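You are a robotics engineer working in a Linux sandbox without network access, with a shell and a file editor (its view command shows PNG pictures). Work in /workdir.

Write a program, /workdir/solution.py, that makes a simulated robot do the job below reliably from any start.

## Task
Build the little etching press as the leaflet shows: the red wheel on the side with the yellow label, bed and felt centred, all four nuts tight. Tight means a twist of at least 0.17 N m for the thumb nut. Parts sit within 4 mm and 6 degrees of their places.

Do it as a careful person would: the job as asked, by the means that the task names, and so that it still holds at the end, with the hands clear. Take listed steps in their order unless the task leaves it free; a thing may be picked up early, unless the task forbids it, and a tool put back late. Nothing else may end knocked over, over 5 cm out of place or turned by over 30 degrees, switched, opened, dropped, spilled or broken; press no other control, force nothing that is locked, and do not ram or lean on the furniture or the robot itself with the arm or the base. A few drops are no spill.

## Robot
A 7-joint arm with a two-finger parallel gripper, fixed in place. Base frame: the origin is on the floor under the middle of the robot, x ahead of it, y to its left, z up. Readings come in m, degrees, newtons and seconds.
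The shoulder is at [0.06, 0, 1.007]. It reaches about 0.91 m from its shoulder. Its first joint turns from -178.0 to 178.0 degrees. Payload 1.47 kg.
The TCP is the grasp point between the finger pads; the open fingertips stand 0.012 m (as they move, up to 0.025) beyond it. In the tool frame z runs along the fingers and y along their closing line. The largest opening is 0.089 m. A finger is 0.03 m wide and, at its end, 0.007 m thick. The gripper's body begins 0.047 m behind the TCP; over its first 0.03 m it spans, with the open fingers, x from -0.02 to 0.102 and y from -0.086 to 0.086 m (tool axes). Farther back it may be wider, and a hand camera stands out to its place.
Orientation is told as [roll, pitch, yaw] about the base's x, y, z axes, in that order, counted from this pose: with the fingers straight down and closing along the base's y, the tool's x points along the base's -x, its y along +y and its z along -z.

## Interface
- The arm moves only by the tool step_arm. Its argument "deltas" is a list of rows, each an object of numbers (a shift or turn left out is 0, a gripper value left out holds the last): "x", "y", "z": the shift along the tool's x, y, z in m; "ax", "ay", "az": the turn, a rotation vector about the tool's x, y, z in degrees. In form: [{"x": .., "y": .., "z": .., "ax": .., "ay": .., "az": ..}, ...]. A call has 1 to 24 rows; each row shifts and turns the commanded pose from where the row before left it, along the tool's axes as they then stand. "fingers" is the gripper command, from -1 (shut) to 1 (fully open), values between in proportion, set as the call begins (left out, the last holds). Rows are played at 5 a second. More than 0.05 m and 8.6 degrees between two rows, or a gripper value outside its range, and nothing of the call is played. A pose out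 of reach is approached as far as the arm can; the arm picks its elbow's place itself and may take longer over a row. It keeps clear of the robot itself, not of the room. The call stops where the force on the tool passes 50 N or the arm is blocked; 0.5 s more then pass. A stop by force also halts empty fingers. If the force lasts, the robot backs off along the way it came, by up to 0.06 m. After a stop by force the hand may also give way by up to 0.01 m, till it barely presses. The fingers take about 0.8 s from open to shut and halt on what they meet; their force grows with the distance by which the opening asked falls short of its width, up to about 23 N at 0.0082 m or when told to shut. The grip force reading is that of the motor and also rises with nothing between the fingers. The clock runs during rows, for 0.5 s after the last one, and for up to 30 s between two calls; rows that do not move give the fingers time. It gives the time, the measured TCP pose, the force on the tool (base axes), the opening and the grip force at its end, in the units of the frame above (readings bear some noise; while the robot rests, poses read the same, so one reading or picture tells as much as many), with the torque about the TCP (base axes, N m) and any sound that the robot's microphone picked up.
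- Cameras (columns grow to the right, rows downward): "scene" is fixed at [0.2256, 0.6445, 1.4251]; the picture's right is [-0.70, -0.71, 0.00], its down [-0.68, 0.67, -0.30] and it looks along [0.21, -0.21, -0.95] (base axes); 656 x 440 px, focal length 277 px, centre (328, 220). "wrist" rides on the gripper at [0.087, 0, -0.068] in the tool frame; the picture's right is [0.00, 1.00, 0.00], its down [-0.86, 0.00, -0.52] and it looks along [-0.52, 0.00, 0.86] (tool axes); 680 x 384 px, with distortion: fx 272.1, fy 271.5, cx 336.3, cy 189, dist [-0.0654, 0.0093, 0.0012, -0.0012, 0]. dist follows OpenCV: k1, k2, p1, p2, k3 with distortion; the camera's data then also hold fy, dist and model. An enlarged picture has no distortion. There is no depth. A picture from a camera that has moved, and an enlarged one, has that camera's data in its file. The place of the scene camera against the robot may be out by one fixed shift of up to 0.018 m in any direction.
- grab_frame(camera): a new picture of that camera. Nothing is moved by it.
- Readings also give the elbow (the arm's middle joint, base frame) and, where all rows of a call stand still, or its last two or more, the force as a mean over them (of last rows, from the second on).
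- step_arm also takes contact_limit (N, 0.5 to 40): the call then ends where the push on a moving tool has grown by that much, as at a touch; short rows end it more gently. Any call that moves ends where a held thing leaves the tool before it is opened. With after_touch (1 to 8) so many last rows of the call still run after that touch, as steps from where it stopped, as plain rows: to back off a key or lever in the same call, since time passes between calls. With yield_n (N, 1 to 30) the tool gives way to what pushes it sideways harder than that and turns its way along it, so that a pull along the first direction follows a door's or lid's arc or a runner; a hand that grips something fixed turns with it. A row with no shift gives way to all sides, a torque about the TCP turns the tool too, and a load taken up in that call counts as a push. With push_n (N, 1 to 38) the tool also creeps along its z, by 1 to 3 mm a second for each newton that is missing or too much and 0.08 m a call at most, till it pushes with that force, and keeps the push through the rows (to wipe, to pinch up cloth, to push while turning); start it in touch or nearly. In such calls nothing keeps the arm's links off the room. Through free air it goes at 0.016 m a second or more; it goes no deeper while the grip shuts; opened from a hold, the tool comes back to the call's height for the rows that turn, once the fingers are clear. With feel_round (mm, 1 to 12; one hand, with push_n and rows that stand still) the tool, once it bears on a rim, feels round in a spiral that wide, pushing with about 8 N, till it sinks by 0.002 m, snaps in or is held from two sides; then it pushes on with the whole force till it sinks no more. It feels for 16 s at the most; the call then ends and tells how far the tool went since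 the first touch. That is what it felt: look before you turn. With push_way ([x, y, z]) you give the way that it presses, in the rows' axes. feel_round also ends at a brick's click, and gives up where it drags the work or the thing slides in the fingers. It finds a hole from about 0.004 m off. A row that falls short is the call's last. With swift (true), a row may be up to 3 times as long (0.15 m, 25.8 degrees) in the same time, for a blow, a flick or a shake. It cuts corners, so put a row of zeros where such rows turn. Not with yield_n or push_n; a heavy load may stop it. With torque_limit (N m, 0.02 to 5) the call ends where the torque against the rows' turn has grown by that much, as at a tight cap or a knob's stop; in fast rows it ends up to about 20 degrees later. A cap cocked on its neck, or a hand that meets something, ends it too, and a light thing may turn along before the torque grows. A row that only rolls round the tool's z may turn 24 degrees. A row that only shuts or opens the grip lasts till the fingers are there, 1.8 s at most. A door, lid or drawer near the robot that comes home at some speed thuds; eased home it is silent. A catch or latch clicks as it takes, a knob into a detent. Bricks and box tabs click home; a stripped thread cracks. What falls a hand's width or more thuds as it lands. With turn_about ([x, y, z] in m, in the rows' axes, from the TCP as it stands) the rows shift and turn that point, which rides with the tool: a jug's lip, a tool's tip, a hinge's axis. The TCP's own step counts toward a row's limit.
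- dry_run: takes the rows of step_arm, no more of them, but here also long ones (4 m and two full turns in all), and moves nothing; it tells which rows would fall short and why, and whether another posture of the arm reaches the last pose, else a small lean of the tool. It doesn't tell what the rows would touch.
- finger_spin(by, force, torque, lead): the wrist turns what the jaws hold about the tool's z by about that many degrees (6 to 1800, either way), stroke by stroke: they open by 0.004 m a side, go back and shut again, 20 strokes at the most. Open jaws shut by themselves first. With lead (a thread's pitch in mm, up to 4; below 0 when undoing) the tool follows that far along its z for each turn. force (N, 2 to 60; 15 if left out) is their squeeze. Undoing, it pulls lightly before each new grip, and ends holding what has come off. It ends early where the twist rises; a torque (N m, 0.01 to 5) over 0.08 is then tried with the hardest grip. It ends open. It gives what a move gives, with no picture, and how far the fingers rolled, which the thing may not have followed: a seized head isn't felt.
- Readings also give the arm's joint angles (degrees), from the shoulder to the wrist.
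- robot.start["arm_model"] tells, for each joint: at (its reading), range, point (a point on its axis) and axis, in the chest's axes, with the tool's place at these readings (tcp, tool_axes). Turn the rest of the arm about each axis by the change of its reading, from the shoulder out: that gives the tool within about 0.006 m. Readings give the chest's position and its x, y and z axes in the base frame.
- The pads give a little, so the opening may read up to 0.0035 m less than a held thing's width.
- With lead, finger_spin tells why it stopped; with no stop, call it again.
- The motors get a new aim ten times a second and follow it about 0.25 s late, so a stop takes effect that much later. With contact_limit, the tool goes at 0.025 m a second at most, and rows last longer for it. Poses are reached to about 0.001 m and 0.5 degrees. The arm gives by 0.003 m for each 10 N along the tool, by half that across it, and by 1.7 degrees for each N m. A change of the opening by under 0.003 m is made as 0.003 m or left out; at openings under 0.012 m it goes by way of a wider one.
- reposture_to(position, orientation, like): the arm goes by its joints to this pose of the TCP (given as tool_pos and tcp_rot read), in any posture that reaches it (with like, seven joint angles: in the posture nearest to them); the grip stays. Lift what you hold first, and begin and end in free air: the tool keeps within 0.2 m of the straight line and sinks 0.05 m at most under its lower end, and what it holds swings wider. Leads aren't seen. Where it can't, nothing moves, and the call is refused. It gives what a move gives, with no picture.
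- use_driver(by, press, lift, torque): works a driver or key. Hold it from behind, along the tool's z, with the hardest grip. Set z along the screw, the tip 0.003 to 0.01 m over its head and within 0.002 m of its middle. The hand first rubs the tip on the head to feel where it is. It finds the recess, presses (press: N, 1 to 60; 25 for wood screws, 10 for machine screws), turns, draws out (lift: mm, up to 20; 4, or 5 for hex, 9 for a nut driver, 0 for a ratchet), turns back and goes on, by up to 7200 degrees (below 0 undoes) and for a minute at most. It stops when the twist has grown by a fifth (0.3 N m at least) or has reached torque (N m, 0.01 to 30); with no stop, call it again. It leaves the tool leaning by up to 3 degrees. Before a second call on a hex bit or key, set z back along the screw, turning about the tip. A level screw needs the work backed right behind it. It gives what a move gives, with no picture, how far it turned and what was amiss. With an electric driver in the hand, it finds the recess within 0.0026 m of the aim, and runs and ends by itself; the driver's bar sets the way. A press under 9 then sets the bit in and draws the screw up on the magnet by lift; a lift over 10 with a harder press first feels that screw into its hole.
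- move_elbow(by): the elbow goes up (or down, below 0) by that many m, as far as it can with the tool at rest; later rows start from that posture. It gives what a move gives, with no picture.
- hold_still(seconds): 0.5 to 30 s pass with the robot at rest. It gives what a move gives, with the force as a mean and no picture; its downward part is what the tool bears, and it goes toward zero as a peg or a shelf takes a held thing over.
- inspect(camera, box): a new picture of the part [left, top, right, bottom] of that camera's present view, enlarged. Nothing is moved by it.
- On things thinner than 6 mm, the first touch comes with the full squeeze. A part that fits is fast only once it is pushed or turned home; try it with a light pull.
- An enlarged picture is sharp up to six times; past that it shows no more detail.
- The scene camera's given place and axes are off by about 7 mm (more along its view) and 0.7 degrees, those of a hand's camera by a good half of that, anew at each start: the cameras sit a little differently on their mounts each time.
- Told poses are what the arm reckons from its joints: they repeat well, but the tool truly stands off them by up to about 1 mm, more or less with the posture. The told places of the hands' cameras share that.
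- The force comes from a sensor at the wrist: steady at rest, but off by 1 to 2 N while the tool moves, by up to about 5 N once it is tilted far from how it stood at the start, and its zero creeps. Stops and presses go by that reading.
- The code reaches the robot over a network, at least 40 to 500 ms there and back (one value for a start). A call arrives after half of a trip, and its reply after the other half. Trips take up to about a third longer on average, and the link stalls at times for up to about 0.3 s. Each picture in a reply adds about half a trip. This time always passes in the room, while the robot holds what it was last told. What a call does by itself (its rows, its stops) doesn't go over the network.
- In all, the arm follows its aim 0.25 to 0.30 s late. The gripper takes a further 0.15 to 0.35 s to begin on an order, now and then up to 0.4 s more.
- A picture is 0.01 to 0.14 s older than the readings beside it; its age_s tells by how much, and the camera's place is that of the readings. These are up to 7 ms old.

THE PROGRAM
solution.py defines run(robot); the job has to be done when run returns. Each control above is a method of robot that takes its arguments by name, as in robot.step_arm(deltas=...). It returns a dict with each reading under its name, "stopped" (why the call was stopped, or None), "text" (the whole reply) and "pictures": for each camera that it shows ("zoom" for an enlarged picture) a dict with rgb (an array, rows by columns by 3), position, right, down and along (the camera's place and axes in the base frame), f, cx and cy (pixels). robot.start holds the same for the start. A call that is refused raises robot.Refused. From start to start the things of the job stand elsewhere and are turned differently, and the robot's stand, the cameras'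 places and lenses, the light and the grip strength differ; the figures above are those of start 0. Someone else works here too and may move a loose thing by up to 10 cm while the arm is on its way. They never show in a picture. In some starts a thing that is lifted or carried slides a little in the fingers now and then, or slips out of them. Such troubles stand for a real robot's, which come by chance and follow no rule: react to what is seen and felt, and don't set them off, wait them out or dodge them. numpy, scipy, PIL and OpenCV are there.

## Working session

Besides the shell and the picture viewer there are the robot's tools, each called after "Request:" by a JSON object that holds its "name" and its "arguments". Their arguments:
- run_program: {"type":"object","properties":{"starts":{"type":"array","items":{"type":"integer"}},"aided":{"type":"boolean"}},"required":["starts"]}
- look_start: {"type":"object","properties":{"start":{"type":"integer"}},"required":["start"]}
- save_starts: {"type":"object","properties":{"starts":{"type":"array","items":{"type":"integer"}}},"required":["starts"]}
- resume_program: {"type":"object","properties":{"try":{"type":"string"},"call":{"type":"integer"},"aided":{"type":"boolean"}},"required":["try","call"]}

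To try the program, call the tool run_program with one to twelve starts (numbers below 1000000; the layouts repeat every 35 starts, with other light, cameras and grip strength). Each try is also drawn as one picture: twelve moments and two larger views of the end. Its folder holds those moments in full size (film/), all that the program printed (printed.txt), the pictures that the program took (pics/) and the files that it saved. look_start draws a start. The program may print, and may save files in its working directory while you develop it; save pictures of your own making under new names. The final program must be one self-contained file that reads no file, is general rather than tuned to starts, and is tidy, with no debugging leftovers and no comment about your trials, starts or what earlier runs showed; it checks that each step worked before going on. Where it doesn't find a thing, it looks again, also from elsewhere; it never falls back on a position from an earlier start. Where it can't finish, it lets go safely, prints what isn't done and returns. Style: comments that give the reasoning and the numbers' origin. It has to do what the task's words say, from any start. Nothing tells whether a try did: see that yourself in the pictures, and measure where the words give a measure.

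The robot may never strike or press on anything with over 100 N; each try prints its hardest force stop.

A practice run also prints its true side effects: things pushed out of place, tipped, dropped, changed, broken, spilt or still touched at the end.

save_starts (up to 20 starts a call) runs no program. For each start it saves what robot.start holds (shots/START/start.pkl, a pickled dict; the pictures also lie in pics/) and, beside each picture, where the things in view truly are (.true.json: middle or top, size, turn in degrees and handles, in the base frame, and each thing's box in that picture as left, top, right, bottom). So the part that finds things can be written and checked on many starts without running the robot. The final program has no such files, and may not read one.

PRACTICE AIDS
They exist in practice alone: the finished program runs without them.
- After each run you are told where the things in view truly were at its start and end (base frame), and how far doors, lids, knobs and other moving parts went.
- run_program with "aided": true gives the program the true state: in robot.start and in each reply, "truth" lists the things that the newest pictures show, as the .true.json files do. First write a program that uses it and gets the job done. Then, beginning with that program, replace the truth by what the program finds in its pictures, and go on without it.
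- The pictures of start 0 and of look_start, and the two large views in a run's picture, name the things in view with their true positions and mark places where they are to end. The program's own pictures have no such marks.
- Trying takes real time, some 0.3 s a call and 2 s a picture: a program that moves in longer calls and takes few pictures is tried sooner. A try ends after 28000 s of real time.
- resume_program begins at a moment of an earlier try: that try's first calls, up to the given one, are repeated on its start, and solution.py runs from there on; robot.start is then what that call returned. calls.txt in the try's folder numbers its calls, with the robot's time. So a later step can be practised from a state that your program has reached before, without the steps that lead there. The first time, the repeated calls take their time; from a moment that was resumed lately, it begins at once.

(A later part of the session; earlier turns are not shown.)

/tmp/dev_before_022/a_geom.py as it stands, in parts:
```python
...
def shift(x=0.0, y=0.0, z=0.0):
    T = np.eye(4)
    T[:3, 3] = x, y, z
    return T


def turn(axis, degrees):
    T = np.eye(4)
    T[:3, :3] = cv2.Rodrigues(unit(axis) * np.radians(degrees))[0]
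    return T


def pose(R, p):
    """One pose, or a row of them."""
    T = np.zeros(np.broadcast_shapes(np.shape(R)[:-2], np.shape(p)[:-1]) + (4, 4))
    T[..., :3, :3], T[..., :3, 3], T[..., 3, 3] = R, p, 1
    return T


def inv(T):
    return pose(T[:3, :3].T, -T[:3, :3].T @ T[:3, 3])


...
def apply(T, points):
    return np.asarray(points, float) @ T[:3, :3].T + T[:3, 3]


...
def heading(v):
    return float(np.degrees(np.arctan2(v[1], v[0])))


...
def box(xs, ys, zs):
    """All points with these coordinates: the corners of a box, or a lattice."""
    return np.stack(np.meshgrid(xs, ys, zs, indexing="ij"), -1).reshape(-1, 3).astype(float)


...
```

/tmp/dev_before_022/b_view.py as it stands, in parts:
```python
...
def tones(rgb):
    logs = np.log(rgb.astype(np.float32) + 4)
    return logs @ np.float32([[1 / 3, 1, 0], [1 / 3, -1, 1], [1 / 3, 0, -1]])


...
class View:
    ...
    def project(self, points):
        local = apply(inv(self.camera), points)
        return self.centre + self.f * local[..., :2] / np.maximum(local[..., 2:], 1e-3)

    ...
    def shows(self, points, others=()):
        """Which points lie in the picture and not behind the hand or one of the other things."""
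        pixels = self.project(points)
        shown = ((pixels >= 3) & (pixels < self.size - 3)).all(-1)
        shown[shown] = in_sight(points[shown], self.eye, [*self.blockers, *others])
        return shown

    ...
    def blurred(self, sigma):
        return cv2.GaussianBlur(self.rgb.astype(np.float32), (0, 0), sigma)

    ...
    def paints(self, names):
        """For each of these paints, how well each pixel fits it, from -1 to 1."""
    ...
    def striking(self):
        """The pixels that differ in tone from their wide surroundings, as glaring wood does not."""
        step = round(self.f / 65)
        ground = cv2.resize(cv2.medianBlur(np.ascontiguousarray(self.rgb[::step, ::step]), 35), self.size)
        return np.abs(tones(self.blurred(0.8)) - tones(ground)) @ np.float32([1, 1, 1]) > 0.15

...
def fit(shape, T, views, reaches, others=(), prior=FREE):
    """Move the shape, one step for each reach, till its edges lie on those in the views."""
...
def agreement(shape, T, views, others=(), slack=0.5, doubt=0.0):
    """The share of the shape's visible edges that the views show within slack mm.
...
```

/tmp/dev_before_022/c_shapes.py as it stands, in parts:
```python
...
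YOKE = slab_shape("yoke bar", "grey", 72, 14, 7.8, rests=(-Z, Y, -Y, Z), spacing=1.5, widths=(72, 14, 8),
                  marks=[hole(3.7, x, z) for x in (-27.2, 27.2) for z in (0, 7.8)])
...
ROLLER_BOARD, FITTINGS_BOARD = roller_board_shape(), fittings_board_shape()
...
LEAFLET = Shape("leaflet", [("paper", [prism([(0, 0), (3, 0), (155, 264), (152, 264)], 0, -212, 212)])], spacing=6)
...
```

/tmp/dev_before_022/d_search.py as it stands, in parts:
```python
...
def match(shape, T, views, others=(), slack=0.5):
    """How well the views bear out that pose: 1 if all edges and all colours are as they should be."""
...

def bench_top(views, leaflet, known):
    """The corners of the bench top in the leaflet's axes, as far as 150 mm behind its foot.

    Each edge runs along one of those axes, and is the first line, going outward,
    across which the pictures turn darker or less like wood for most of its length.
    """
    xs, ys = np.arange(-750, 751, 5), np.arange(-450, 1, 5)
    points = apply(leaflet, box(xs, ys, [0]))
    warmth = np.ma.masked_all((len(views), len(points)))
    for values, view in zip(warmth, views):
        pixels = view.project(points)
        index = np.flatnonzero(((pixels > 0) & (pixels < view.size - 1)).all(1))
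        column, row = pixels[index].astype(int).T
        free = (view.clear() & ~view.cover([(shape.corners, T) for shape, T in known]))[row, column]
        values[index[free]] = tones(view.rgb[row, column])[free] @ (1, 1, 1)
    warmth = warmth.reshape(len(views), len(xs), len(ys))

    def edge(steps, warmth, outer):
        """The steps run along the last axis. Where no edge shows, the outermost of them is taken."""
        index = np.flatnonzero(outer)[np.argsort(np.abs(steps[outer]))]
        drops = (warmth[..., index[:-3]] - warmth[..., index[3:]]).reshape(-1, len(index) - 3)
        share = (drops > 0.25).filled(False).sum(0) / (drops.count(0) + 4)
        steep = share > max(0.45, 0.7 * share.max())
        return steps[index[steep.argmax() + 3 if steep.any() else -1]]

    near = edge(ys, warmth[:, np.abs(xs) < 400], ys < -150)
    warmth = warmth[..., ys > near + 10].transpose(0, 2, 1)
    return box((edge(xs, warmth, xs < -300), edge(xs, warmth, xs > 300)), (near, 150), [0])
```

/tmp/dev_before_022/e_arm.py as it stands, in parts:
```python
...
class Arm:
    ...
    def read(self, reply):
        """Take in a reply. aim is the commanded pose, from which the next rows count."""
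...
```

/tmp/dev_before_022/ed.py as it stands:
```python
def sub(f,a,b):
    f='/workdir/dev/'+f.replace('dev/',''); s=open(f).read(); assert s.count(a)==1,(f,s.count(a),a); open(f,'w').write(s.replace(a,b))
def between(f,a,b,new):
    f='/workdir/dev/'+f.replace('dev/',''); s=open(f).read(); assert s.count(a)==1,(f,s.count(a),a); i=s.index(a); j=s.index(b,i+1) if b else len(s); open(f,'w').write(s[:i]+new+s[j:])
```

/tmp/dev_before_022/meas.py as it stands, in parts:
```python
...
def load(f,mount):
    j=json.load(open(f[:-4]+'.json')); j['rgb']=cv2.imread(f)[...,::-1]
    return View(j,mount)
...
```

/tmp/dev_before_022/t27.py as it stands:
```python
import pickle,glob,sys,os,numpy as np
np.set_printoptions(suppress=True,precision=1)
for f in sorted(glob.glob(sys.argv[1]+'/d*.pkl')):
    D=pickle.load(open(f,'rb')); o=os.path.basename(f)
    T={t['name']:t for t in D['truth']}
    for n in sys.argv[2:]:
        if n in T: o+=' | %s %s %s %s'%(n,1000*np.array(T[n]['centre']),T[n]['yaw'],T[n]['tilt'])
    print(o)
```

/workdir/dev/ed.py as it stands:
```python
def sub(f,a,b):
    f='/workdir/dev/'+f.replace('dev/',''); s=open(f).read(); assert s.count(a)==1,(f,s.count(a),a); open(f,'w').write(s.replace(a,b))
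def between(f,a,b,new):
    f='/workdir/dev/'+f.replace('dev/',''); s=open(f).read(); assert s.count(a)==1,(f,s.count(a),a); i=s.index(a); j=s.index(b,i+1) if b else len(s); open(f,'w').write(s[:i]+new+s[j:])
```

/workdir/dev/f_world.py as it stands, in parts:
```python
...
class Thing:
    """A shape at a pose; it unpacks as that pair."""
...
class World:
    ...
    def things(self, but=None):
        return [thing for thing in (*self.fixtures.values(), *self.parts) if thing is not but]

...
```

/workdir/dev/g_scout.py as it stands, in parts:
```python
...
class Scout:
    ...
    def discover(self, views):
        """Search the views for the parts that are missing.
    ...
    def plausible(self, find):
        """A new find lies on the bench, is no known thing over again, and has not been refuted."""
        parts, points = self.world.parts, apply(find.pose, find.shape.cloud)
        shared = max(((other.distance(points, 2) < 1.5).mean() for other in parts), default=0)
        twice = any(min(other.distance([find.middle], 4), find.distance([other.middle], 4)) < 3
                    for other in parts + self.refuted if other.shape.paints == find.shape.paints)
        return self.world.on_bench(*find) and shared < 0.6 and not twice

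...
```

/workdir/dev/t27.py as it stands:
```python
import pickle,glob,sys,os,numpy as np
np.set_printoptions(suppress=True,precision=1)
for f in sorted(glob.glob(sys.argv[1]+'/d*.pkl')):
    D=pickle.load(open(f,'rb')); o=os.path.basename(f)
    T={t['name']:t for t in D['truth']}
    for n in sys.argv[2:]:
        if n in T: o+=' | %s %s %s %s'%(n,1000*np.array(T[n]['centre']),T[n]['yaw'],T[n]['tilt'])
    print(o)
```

```bash
cut -c1-260 /tmp/a.txt /tmp/b.txt
```

```text
runs/021_start50/d040_update.pkl 7s [('top roller', np.float64(0.52), array([-0.5, -4.3, 68.3]))] [('top roller', array([-0.6, -4.2, 68.5]))]
runs/021_start47/d033_update.pkl 9s [('top roller', np.float64(0.5), array([10.3, -4.6, 67.9]))] [('top roller', array([ 9.5, -3.1, 68.5]))]
runs/021_start36/d024_update.pkl 7s [('top roller', np.float64(0.6), array([ 4.1,  3.3, 85. ]))] [('top roller', array([ 4.5,  3. , 84.5]))]
runs/021_start39/d039_update.pkl 8s [('yoke bar', np.float64(0.73), array([-0.3, 37.1, 97.1]))] [('yoke bar', array([-0.7, 37.4, 96.8])), ('yoke bar', array([283.9,  55. ,  20.8]))]
runs/021_start45/d020_update.pkl 3s [('felt', np.float64(0.6), array([12.7, -3.2, 53.2]))] [('felt pad', array([11.3, -3.1, 54. ]))]
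021_start36 D50 B52 F64 R49 y58 y53 k56 k51 n52 b50 n49 b49 n45 n43 | lost [] | false  | 46 locs 86s
021_start38 D50 B49 F57 R50 y59 y56 k68 k67 b60 n59 n58 b56 n48 n44 | lost [] | false  | 40 locs 75s
021_start39 D47 B53 F66 R45 y60 y57 k66 k66 n59 b57 b57 n56 n49 n41 | lost [] | false  | 45 locs 91s
021_start45 D44 B45 F64 R43 y49 y49 k54 k52 b60 n55 b54 n53 n51 n43 | lost [] | false  | 48 locs 93s
021_start46 D43 B49 F56 R45 k46 k46 n48 n47 b45 b43 n41 n39 | lost [] | false y33 y29 y31 y29 | 76 locs 142s
021_start47 D39 B50 F57 R37 y48 y43 k53 k49 b45 n41 n41 n36 b36 n35 | lost [] | false  | 79 locs 152s
021_start50 D39 B40 F59 R38 y53 y50 k54 k50 b47 b46 n45 n45 n42 n38 | lost [] | false  | 76 locs 154s
021_start53 D48 B56 F62 R45 y58 y57 k61 k55 b63 b62 n59 n57 n55 n52 | lost [] | false B38 | 42 locs 81s
020_start35 D46 B57 F67 R45 y56 y55 k51 k45 b54 b50 n48 n48 n47 n47 | lost [] | false  | 51 locs 102s
020_start37 D47 B53 F58 R51 y61 y55 k63 k58 n60 b58 b56 n55 n52 n51 | lost [] | false  | 42 locs 82s
020_start40 D38 B44 F63 R38 y48 y47 k51 k47 b54 n52 n51 n49 n49 b46 | lost [] | false  | 66 locs 128s
020_start41 D56 B56 F63 R48 y62 y62 k68 k60 b67 n66 n65 b62 n56 n56 | lost [] | false D34 | 36 locs 71s
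020_start42 D52 B48 F67 R49 y61 y58 k75 k60 n63 b61 n60 n57 n55 b55 | lost [] | false  | 36 locs 64s
020_start43 D54 B62 F63 R53 y56 y57 k65 k60 b61 n59 n54 b53 n51 n50 | lost [] | false  | 39 locs 76s
020_start44 D45 B43 F41 R40 y58 y57 k64 k52 b57 n55 b55 n49 n49 n48 | lost [] | false  | 54 locs 101s
020_start51 D45 B50 F65 R45 y49 y48 k49 k45 n52 b50 b49 n48 n45 n41 | lost [] | false  | 53 locs 106s
```

```bash
cd /workdir; grep -E "yoke" runs/021_start46/log.txt | head -12 | cut -c1-160; grep -i yoke runs/021_start46/printed.txt | head -3; python3 dev/t27.py runs/021_start46 "yoke bar" | head -3; python3 - <<'E'
import pickle,numpy as np,cv2
D=pickle.load(open('/workdir/runs/021_start46/d002_survey.pkl','rb'))
print([(t['name'],t['centre'],t['yaw'],t['tilt']) for t in D['truth'] if 'yoke' in t['name']])
a=cv2.imread('/workdir/runs/021_start46/o002_survey.jpg'); cv2.imwrite('/workdir/m.png',cv2.resize(a,None,fx=0.55,fy=0.55,interpolation=cv2.INTER_AREA))
E
```

```text
    73     missing ['yoke bar'] pic 2
   129     missing ['yoke bar'] pic 3
   182     update yoke bar 0.34 [-37. 328. 766.] up [-0.48 -0.49  0.73]
   182     update yoke bar 0.33 [-29. 355. 789.] up [ 0.49  0.5  -0.71]
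   763     update yoke bar 0.39 [  3. 320. 758.] up [-0.49 -0.48  0.73]
   763     update yoke bar 0.35 [134. 223. 746.] up [ 0.    0.85 -0.53]
  1082     update yoke bar 0.33 [316. 107. 781.] up [ 0.46  0.48 -0.74]
  1082     missing ['top roller', 'yoke bar'] pic 33
  1167     missing ['top roller', 'yoke bar'] pic 36
  1242     missing ['top roller', 'yoke bar'] pic 39
  1298     missing ['top roller', 'yoke bar'] pic 41
  1357     missing ['top roller', 'yoke bar'] pic 43
d002_survey.pkl | yoke bar [516. 229. 761.] -45.0 0
d003_update.pkl | yoke bar [516. 229. 761.] -45.0 0
d004_update.pkl | yoke bar [516. 229. 761.] -45.0 0
[('yoke bar', [0.441, 0.304, 0.761], -45.0, 0), ('yoke bar', [0.516, 0.229, 0.761], -45.0, 0)]
```

View /workdir/m.png

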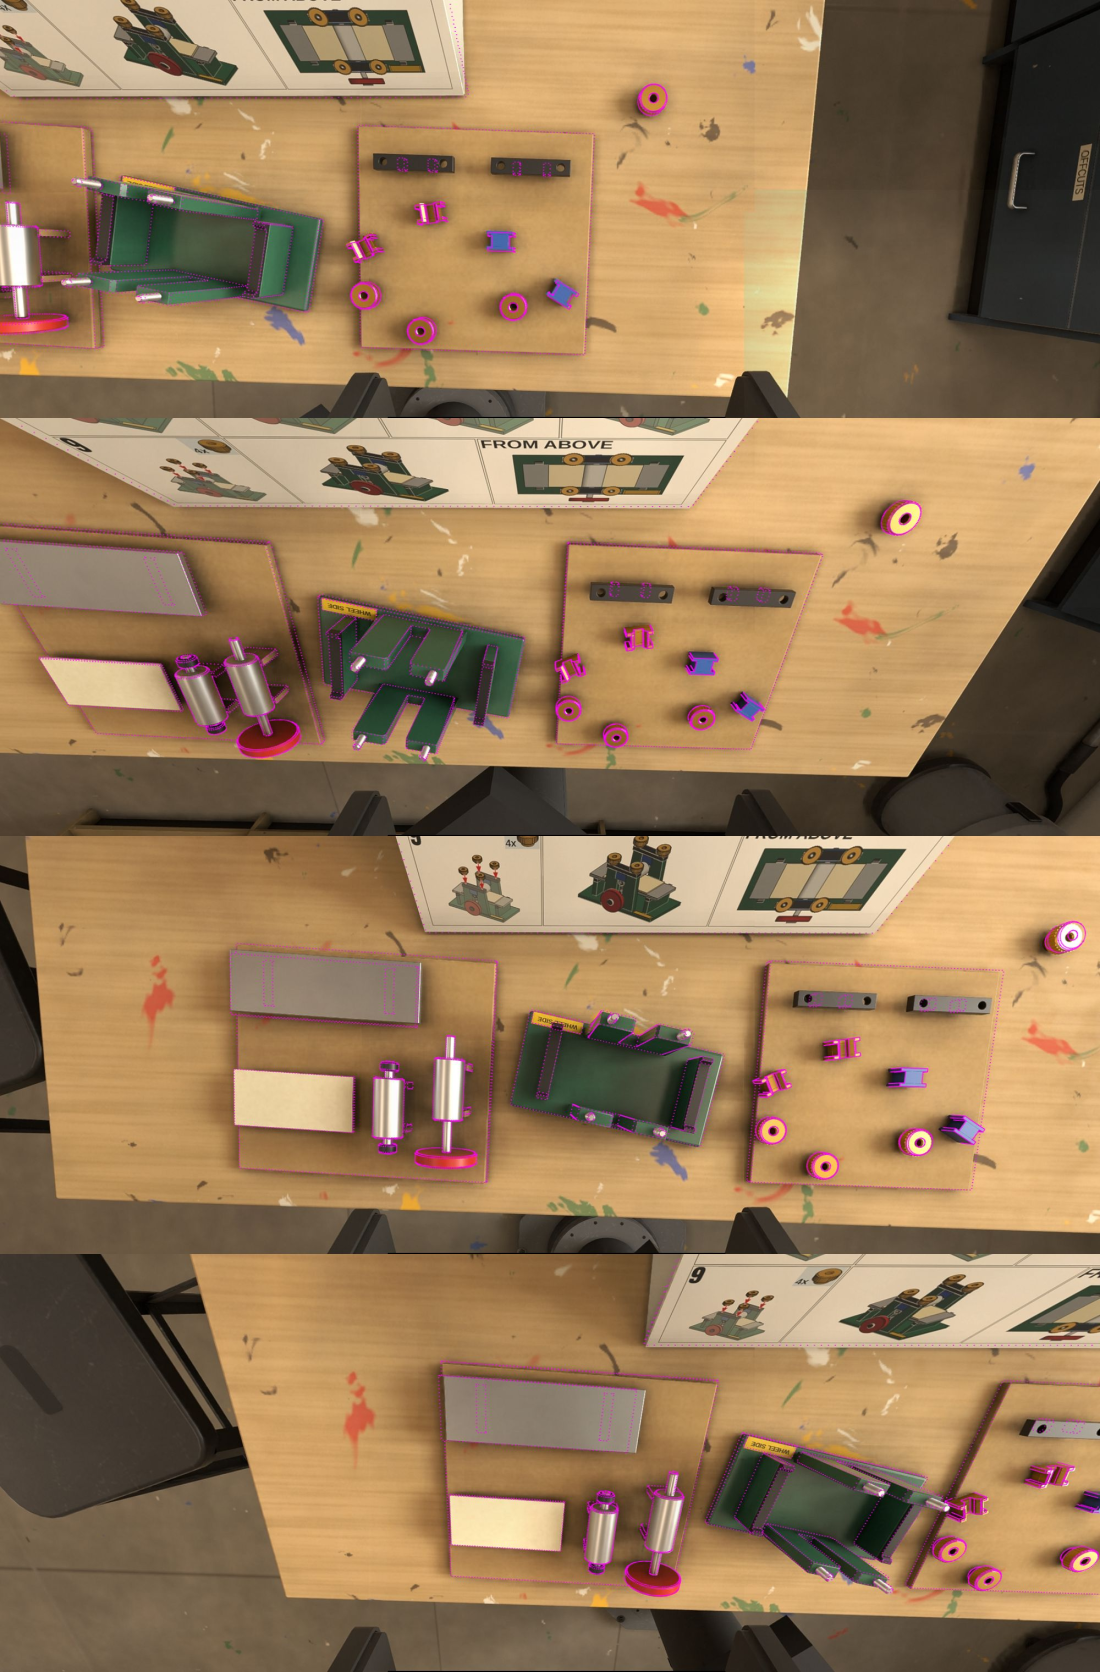

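```bash
cd /workdir; cat > dev/t35.py <<'E'
exec(open('/workdir/dev/sv.py').read())
np.set_printoptions(suppress=True,precision=2,linewidth=200)
for pat in sys.argv[1:]:
  for f in sorted(glob.glob(pat)):
    D,V,b=load(f); w=b.world
    for t in [t for t in D['truth'] if t['name']=='yoke bar'][:1]:
        T=shift(*(1000*np.array(t['centre'])-3.9*Z))@turn(Z,t['yaw']); T=fit(YOKE,T,V,(3,2,1.5,1,1))
        out=f[5:16]+' wood %s match %.2f agree %.2f |'%(np.array(D['wood']),match(YOKE,T,V),agreement(YOKE,T,V))
        for v in V:
            P=apply(T,box(np.arange(-20,21,2),(-3,0,3),[7.8]))
            if not v.shows(P).all(): continue
            c,r=v.project(P).round().astype(int).T
            out+=' %s g%.1f s%.1f'%(np.median(tones(v.blurred(0.8)[r,c])-v.wood,0),v.paints(('grey',))[0,r,c].mean(),v.striking()[r,c].mean())
        print(out,flush=True)
E
python3 dev/t35.py 'runs/021_*/d00?_survey.pkl' 'runs/020_*/d00?_survey.pkl'
```

```text
021_start36 wood [5.09 0.25 0.4 ] match 0.59 agree 0.73 | [-1.06 -0.12 -0.3 ] g1.0 s1.0 [-0.67 -0.13 -0.29] g1.0 s1.0 [-0.01 -0.16 -0.31] g1.0 s1.0
021_start38 wood [4.76 0.26 0.42] match 0.62 agree 0.74 | [-0.86 -0.15 -0.32] g1.0 s1.0 [-0.52 -0.14 -0.3 ] g1.0 s1.0 [-0.39 -0.19 -0.36] g1.0 s1.0
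021_start39 wood [5.08 0.23 0.39] match 0.66 agree 0.75 | [-0.81 -0.15 -0.32] g1.0 s1.0 [-0.58 -0.14 -0.31] g1.0 s1.0 [-0.53 -0.17 -0.34] g1.0 s1.0 [-0.29 -0.2  -0.39] g1.0 s1.0
021_start45 wood [4.75 0.29 0.43] match 0.56 agree 0.67 | [-0.85 -0.14 -0.32] g1.0 s1.0 [-0.46 -0.14 -0.31] g1.0 s1.0 [-0.43 -0.17 -0.34] g1.0 s1.0
021_start46 wood [4.97 0.23 0.4 ] match 0.49 agree 0.58 | [-1.   -0.12 -0.3 ] g1.0 s1.0 [-0.72 -0.11 -0.27] g1.0 s1.0 [-0.29 -0.16 -0.31] g1.0 s1.0 [ 0.23 -0.18 -0.33] g1.0 s1.0
021_start47 wood [4.69 0.21 0.46] match 0.48 agree 0.58 | [-0.88 -0.12 -0.33] g1.0 s1.0 [-0.66 -0.11 -0.31] g1.0 s1.0 [-0.27 -0.16 -0.36] g1.0 s1.0
021_start50 wood [4.98 0.23 0.39] match 0.49 agree 0.58 | [-0.84 -0.14 -0.32] g1.0 s1.0 [-0.49 -0.14 -0.3 ] g1.0 s1.0 [-0.43 -0.15 -0.35] g1.0 s1.0
021_start53 wood [4.81 0.29 0.42] match 0.63 agree 0.74 | [-0.95 -0.13 -0.33] g1.0 s1.0 [-0.61 -0.15 -0.3 ] g1.0 s1.0 [-0.31 -0.17 -0.35] g1.0 s1.0
020_start35 wood [5.   0.23 0.38] match 0.60 agree 0.67 | [-1.12 -0.12 -0.3 ] g1.0 s1.0 [-0.76 -0.12 -0.28] g1.0 s1.0 [-0.17 -0.16 -0.3 ] g1.0 s1.0
020_start37 wood [4.8  0.29 0.43] match 0.61 agree 0.72 | [-0.93 -0.11 -0.28] g1.0 s1.0 [-0.62 -0.12 -0.3 ] g1.0 s1.0 [-0.37 -0.16 -0.35] g1.0 s1.0
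020_start40 wood [4.36 0.36 0.45] match 0.33 agree 0.42 | [-0.86 -0.1  -0.26] g1.0 s1.0 [-0.49 -0.1  -0.3 ] g1.0 s1.0 [-0.08 -0.14 -0.32] g1.0 s1.0
020_start41 wood [4.61 0.26 0.45] match 0.68 agree 0.78 | [-0.9  -0.12 -0.3 ] g1.0 s1.0 [-0.64 -0.13 -0.31] g1.0 s1.0 [-0.45 -0.17 -0.36] g1.0 s1.0
020_start42 wood [4.84 0.34 0.49] match 0.61 agree 0.80 | [-0.74 -0.14 -0.31] g1.0 s1.0 [-0.45 -0.14 -0.31] g1.0 s1.0 [-0.48 -0.18 -0.35] g1.0 s1.0
020_start43 wood [4.45 0.22 0.38] match 0.61 agree 0.75 | [-1.05 -0.13 -0.34] g1.0 s1.0 [-0.79 -0.13 -0.33] g1.0 s1.0 [-0.06 -0.17 -0.34] g1.0 s1.0
020_start44 wood [5.1  0.21 0.32] match 0.58 agree 0.71 | [-0.95 -0.13 -0.29] g1.0 s1.0 [-0.43 -0.15 -0.3 ] g1.0 s1.0 [ 0.14 -0.18 -0.33] g1.0 s1.0
020_start51 wood [4.62 0.21 0.41] match 0.56 agree 0.65 | [-1.08 -0.12 -0.29] g1.0 s1.0 [-0.77 -0.14 -0.3 ] g1.0 s1.0 [-0.18 -0.16 -0.34] g1.0 s1.0
```

```bash
cd /workdir; cat > /tmp/a.py <<'E'
exec(open('/workdir/dev/sv.py').read())
np.set_printoptions(suppress=True,precision=0,linewidth=200)
D,V,b=load('runs/021_start46/d002_survey.pkl'); w=b.world
print(w.top.min(0),w.top.max(0), w.fixtures[LEAFLET].pose[:3,3], heading(w.fixtures[LEAFLET].pose[:3,0]))
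_b=blobs
def blobs(*a,**k):
    r=_b(*a,**k); print('seeds',np.array(r)); return r
_l=locate
def locate(shape,views,seed,*a,**k):
    r=_l(shape,views,seed,*a,**k); print(' loc',seed,'%.2f'%r[0],apply(r[1],shape.middle), b.scout.plausible(Thing(shape,r[1],r[0]))); return r
w.fixtures.pop(ROLLER_BOARD,0),w.fixtures.pop(FITTINGS_BOARD,0)
b.scout.discover(V)
E
python3 /tmp/a.py
```

```text
[-585. -395.    0.] [540. 150.   0.] [365. 464. 741.] -43.066991585239954
seeds [[109. 267. 749.]
 [152. 248. 775.]
 [118. 236. 749.]
 [ 84. 246. 749.]]
 loc [109. 267. 749.] 0.23 [114. 260. 760.] False
 loc [152. 248. 775.] 0.31 [140. 232. 778.] True
 loc [118. 236. 749.] 0.29 [111. 225. 766.] False
 loc [ 84. 246. 749.] 0.23 [ 96. 221. 743.] False
seeds [[109. 267. 749.]
 [152. 248. 775.]
 [118. 236. 749.]
 [ 84. 246. 749.]
 [298.  35. 748.]
 [159. 280. 791.]
 [156. 217. 749.]
 [ 91. 294. 749.]]
 loc [298.  35. 748.] 0.32 [277.  26. 741.] False
 loc [159. 280. 791.] 0.15 [139. 259. 804.] True
 loc [156. 217. 749.] 0.31 [154. 227. 770.] True
 loc [ 91. 294. 749.] 0.12 [ 88. 279. 775.] True
seeds [[109. 267. 749.]
 [152. 248. 775.]
 [118. 236. 749.]
 [ 84. 246. 749.]
 [298.  35. 748.]
 [159. 280. 791.]
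 [156. 217. 749.]
 [ 91. 294. 749.]
 [299.  67. 774.]
 [131. 290. 765.]
 [ 93. 215. 749.]
 [327.  90. 790.]]
 loc [299.  67. 774.] 0.29 [291.  66. 777.] True
 loc [131. 290. 765.] 0.15 [136. 292. 736.] False
 loc [ 93. 215. 749.] 0.21 [ 97. 209. 746.] True
 loc [327.  90. 790.] 0.28 [315.  81. 802.] True
```

```bash
cd /workdir; cat > dev/t36.py <<'E'
exec(open('/workdir/dev/sv.py').read())
np.set_printoptions(suppress=True,precision=0,linewidth=250)
for pat in sys.argv[1:]:
  for f in sorted(glob.glob(pat)):
    D,V,b=load(f); w=b.world; L=w.fixtures[LEAFLET].pose
    ext=np.vstack([apply(inv(L)@T,s.corners) for s,T in w.fixtures.values()])
    w.parts=[]; w.fixtures.pop(ROLLER_BOARD,0),w.fixtures.pop(FITTINGS_BOARD,0)
    top=bench_top(V,L,w.things())
    print(f[5:16],'old',D['top'].min(0)[:2],D['top'].max(0)[0],'new',top.min(0)[:2],top.max(0)[0],'width',np.ptp(top[:,0]),'things',ext.min(0)[:2],ext.max(0)[0].round(),flush=True)
E
python3 dev/t36.py 'runs/01[5-9]_*/d00?_survey.pkl' 'runs/02*/d00?_survey.pkl'
```

```text
015_start11 old [-585. -275.] 540.0 new [-585. -275.] 540.0 width 1125.0 things [-399. -245.] 326.0
015_start12 old [-520. -285.] 600.0 new [-520. -285.] 600.0 width 1120.0 things [-329. -244.] 390.0
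016_start16 old [-560. -280.] 560.0 new [-560. -280.] 560.0 width 1120.0 things [-371. -235.] 348.0
016_start18 old [-560. -280.] 560.0 new [-560. -275.] 560.0 width 1120.0 things [-375. -245.] 346.0
016_start2/ old [-585. -285.] 535.0 new [-585. -285.] 535.0 width 1120.0 things [-396. -253.] 326.0
016_start4/ old [-590. -280.] 535.0 new [-590. -280.] 535.0 width 1125.0 things [-379. -252.] 323.0
016_start5/ old [-560. -275.] 560.0 new [-560. -275.] 560.0 width 1120.0 things [-375. -235.] 350.0
016_start7/ old [-520. -280.] 605.0 new [-520. -280.] 605.0 width 1125.0 things [-330. -238.] 391.0
016_start8/ old [-560. -275.] 560.0 new [-560. -275.] 560.0 width 1120.0 things [-367. -244.] 347.0
016_start9/ old [-450. -280.] 670.0 new [-450. -280.] 670.0 width 1120.0 things [-255. -240.] 457.0
017_start1/ old [-525. -270.] 600.0 new [-525. -270.] 600.0 width 1125.0 things [-336. -240.] 388.0
017_start10 old [-560. -275.] 560.0 new [-560. -275.] 560.0 width 1120.0 things [-374. -244.] 349.0
017_start11 old [-585. -275.] 540.0 new [-585. -275.] 540.0 width 1125.0 things [-398. -245.] 327.0
017_start12 old [-525. -285.] 600.0 new [-525. -285.] 600.0 width 1125.0 things [-330. -244.] 390.0
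017_start15 old [-560. -275.] 560.0 new [-560. -275.] 560.0 width 1120.0 things [-373. -233.] 349.0
017_start19 old [-565. -285.] 555.0 new [-565. -285.] 555.0 width 1120.0 things [-380. -248.] 343.0
017_start3/ old [-550. -285.] 575.0 new [-550. -285.] 575.0 width 1125.0 things [-358. -244.] 365.0
017_start8/ old [-565. -275.] 560.0 new [-560. -275.] 560.0 width 1120.0 things [-369. -244.] 347.0
019_start15 old [-560. -275.] 560.0 new [-560. -275.] 560.0 width 1120.0 things [-376. -234.] 349.0
019_start35 old [-560. -280.] 560.0 new [-560. -280.] 560.0 width 1120.0 things [-371. -235.] 351.0
019_start41 old [-575. -275.] 545.0 new [-575. -275.] 545.0 width 1120.0 things [-383. -248.] 334.0
019_start44 old [-450. -285.] 670.0 new [-450. -285.] 670.0 width 1120.0 things [-256. -243.] 460.0
019_start48 old [-520. -275.] 605.0 new [-520. -275.] 605.0 width 1125.0 things [-328. -230.] 390.0
019_start49 old [-555. -280.] 565.0 new [-555. -280.] 565.0 width 1120.0 things [-347. -259.] 356.0
019_start52 old [-580. -285.] 545.0 new [-580. -285.] 545.0 width 1125.0 things [-387. -241.] 331.0
019_start54 old [-565. -280.] 555.0 new [-565. -280.] 555.0 width 1120.0 things [-382. -247.] 343.0
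020_start35 old [-560. -280.] 560.0 new [-560. -280.] 560.0 width 1120.0 things [-371. -235.] 351.0
020_start37 old [-585. -285.] 540.0 new [-585. -285.] 540.0 width 1125.0 things [-394. -253.] 327.0
020_start40 old [-560. -275.] 560.0 new [-560. -275.] 560.0 width 1120.0 things [-376. -235.] 348.0
020_start41 old [-575. -275.] 545.0 new [-575. -275.] 545.0 width 1120.0 things [-383. -248.] 334.0
020_start42 old [-520. -280.] 605.0 new [-520. -280.] 605.0 width 1125.0 things [-331. -237.] 391.0
020_start43 old [-560. -280.] 560.0 new [-560. -280.] 560.0 width 1120.0 things [-369. -245.] 348.0
020_start44 old [-450. -285.] 670.0 new [-450. -285.] 670.0 width 1120.0 things [-256. -242.] 450.0
020_start51 old [-555. -280.] 565.0 new [-555. -280.] 565.0 width 1120.0 things [-366. -236.] 354.0
021_start36 old [-515. -270.] 605.0 new [-515. -270.] 605.0 width 1120.0 things [-327. -240.] 392.0
021_start38 old [-545. -285.] 575.0 new [-545. -285.] 575.0 width 1120.0 things [-356. -241.] 364.0
021_start39 old [-590. -280.] 535.0 new [-590. -280.] 535.0 width 1125.0 things [-379. -252.] 322.0
021_start45 old [-560. -275.] 560.0 new [-560. -275.] 560.0 width 1120.0 things [-372. -242.] 350.0
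021_start46 old [-585. -395.] 540.0 new [-585. -395.] 540.0 width 1125.0 things [-399. -246.] 330.0
021_start47 old [-525. -280.] 600.0 new [-525. -280.] 600.0 width 1125.0 things [-334. -246.] 388.0
021_start50 old [-560. -275.] 560.0 new [-560. -275.] 560.0 width 1120.0 things [-375. -234.] 349.0
021_start53 old [-560. -280.] 560.0 new [-560. -280.] 560.0 width 1120.0 things [-373. -244.] 348.0
```

```bash
cd /workdir; cat > /tmp/a.py <<'E'
exec(open('/workdir/dev/sv.py').read())
np.set_printoptions(suppress=True,precision=2,linewidth=250)
import inspect
src=open('dev/d_search.py').read(); src=src[src.index('def bench_top'):].replace("        steep = share","        if steps[0]==-450: print([(int(a),int(100*b),int(c)) for a,b,c in zip(steps[index[3:]],share,drops.count(0)) if b>0.15])\n        steep = share")
exec(src)
for f in ('runs/021_start46/d002_survey.pkl','runs/021_start47/d002_survey.pkl','runs/020_start40/d002_survey.pkl','runs/020_start44/d002_survey.pkl'):
    D,V,b=load(f); w=b.world; L=w.fixtures[LEAFLET].pose
    w.parts=[]; w.fixtures.pop(ROLLER_BOARD,0),w.fixtures.pop(FITTINGS_BOARD,0)
    bench_top(V,L,w.things())
E
python3 /tmp/a.py
```

```text
[(-200, 15, 448), (-265, 17, 562), (-270, 35, 557), (-275, 47, 562), (-280, 51, 564), (-285, 52, 568), (-290, 54, 566), (-295, 42, 557), (-300, 28, 555), (-360, 16, 268), (-365, 41, 130), (-370, 43, 130), (-375, 50, 129), (-380, 49, 128), (-385, 34, 128), (-390, 27, 127), (-395, 93, 61)]
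[(-205, 15, 468), (-215, 20, 485), (-275, 32, 583), (-280, 60, 563), (-285, 86, 562), (-290, 78, 549), (-295, 49, 547), (-300, 19, 545), (-360, 36, 134), (-365, 56, 132), (-370, 68, 130), (-375, 75, 130), (-380, 63, 129), (-385, 44, 128), (-390, 21, 127)]
[(-200, 18, 555), (-205, 17, 558), (-275, 69, 585), (-280, 97, 585), (-285, 97, 585), (-290, 65, 586), (-330, 25, 213), (-360, 17, 159), (-365, 76, 144), (-370, 74, 139), (-375, 73, 138), (-380, 75, 137)]
[(-280, 55, 575), (-285, 97, 568), (-290, 99, 545), (-295, 59, 529)]
```

```bash
cd /workdir; python3 - <<'E'
exec(open('dev/ed.py').read())
d='dev/d_search.py'
sub(d,'''        share = (drops > 0.25).filled(False).sum(0) / (drops.count(0) + 4)
        steep = share > max(0.45, 0.7 * share.max())
''','''        # A line of which little is seen, such as a picture's border, counts for less.
        share = (drops > 0.25).filled(False).sum(0) / (drops.count(0) + 0.15 * drops.count(0).max() + 1)
        steep = share > max(0.36, 0.6 * share.max())
''')
E
cat > dev/t37.py <<'E'
exec(open('/workdir/dev/sv.py').read())
np.set_printoptions(suppress=True,precision=0,linewidth=250)
n=0
for pat in sys.argv[1:]:
  for f in sorted(glob.glob(pat)):
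    D=pickle.load(open(f,'rb'))
    if len(D['views'])!=4: continue
    D,V,b=load(f); w=b.world; L=w.fixtures[LEAFLET].pose
    if 'survey' in f: w.parts=[]; w.fixtures.pop(ROLLER_BOARD,0),w.fixtures.pop(FITTINGS_BOARD,0)
    top=bench_top(V,L,w.things()); n+=1
    d=np.r_[top.min(0)[:2]-D['top'].min(0)[:2],top.max(0)[0]-D['top'].max(0)[0]]
    if np.abs(d).max()>10: print(f[5:],'old',D['top'].min(0)[:2],D['top'].max(0)[0],'diff',d,flush=True)
print(n,'checked')
E
python3 dev/t37.py 'runs/01[5-9]_*/d00?_survey.pkl' 'runs/02*/d00?_survey.pkl' > /tmp/a.txt & python3 dev/t37.py 'runs/02*/d*_update.pkl' 'runs/01[6-9]*/d*_update.pkl' >/tmp/b.txt; wait; cat /tmp/a.txt /tmp/b.txt
```

```text
021_start46/d002_survey.pkl old [-585. -395.] 540.0 diff [  0. 120.   0.]
42 checked
021_start46/d003_update.pkl old [-585. -395.] 540.0 diff [  0. 115.   0.]
021_start46/d004_update.pkl old [-585. -395.] 540.0 diff [  0. 120.  -5.]
021_start46/d033_update.pkl old [-585. -395.] 540.0 diff [  0. 125.   0.]
021_start46/d039_update.pkl old [-585. -395.] 540.0 diff [  0. 120.  -5.]
021_start46/d041_update.pkl old [-585. -395.] 540.0 diff [  0. 120.   0.]
021_start46/d046_update.pkl old [-585. -395.] 540.0 diff [  0. 125.   0.]
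021_start46/d048_update.pkl old [-585. -395.] 540.0 diff [  0. 120.   0.]
021_start46/d053_update.pkl old [-585. -395.] 540.0 diff [  0. 120.  -5.]
021_start46/d055_update.pkl old [-585. -395.] 540.0 diff [  0. 125.   0.]
53 checked
```

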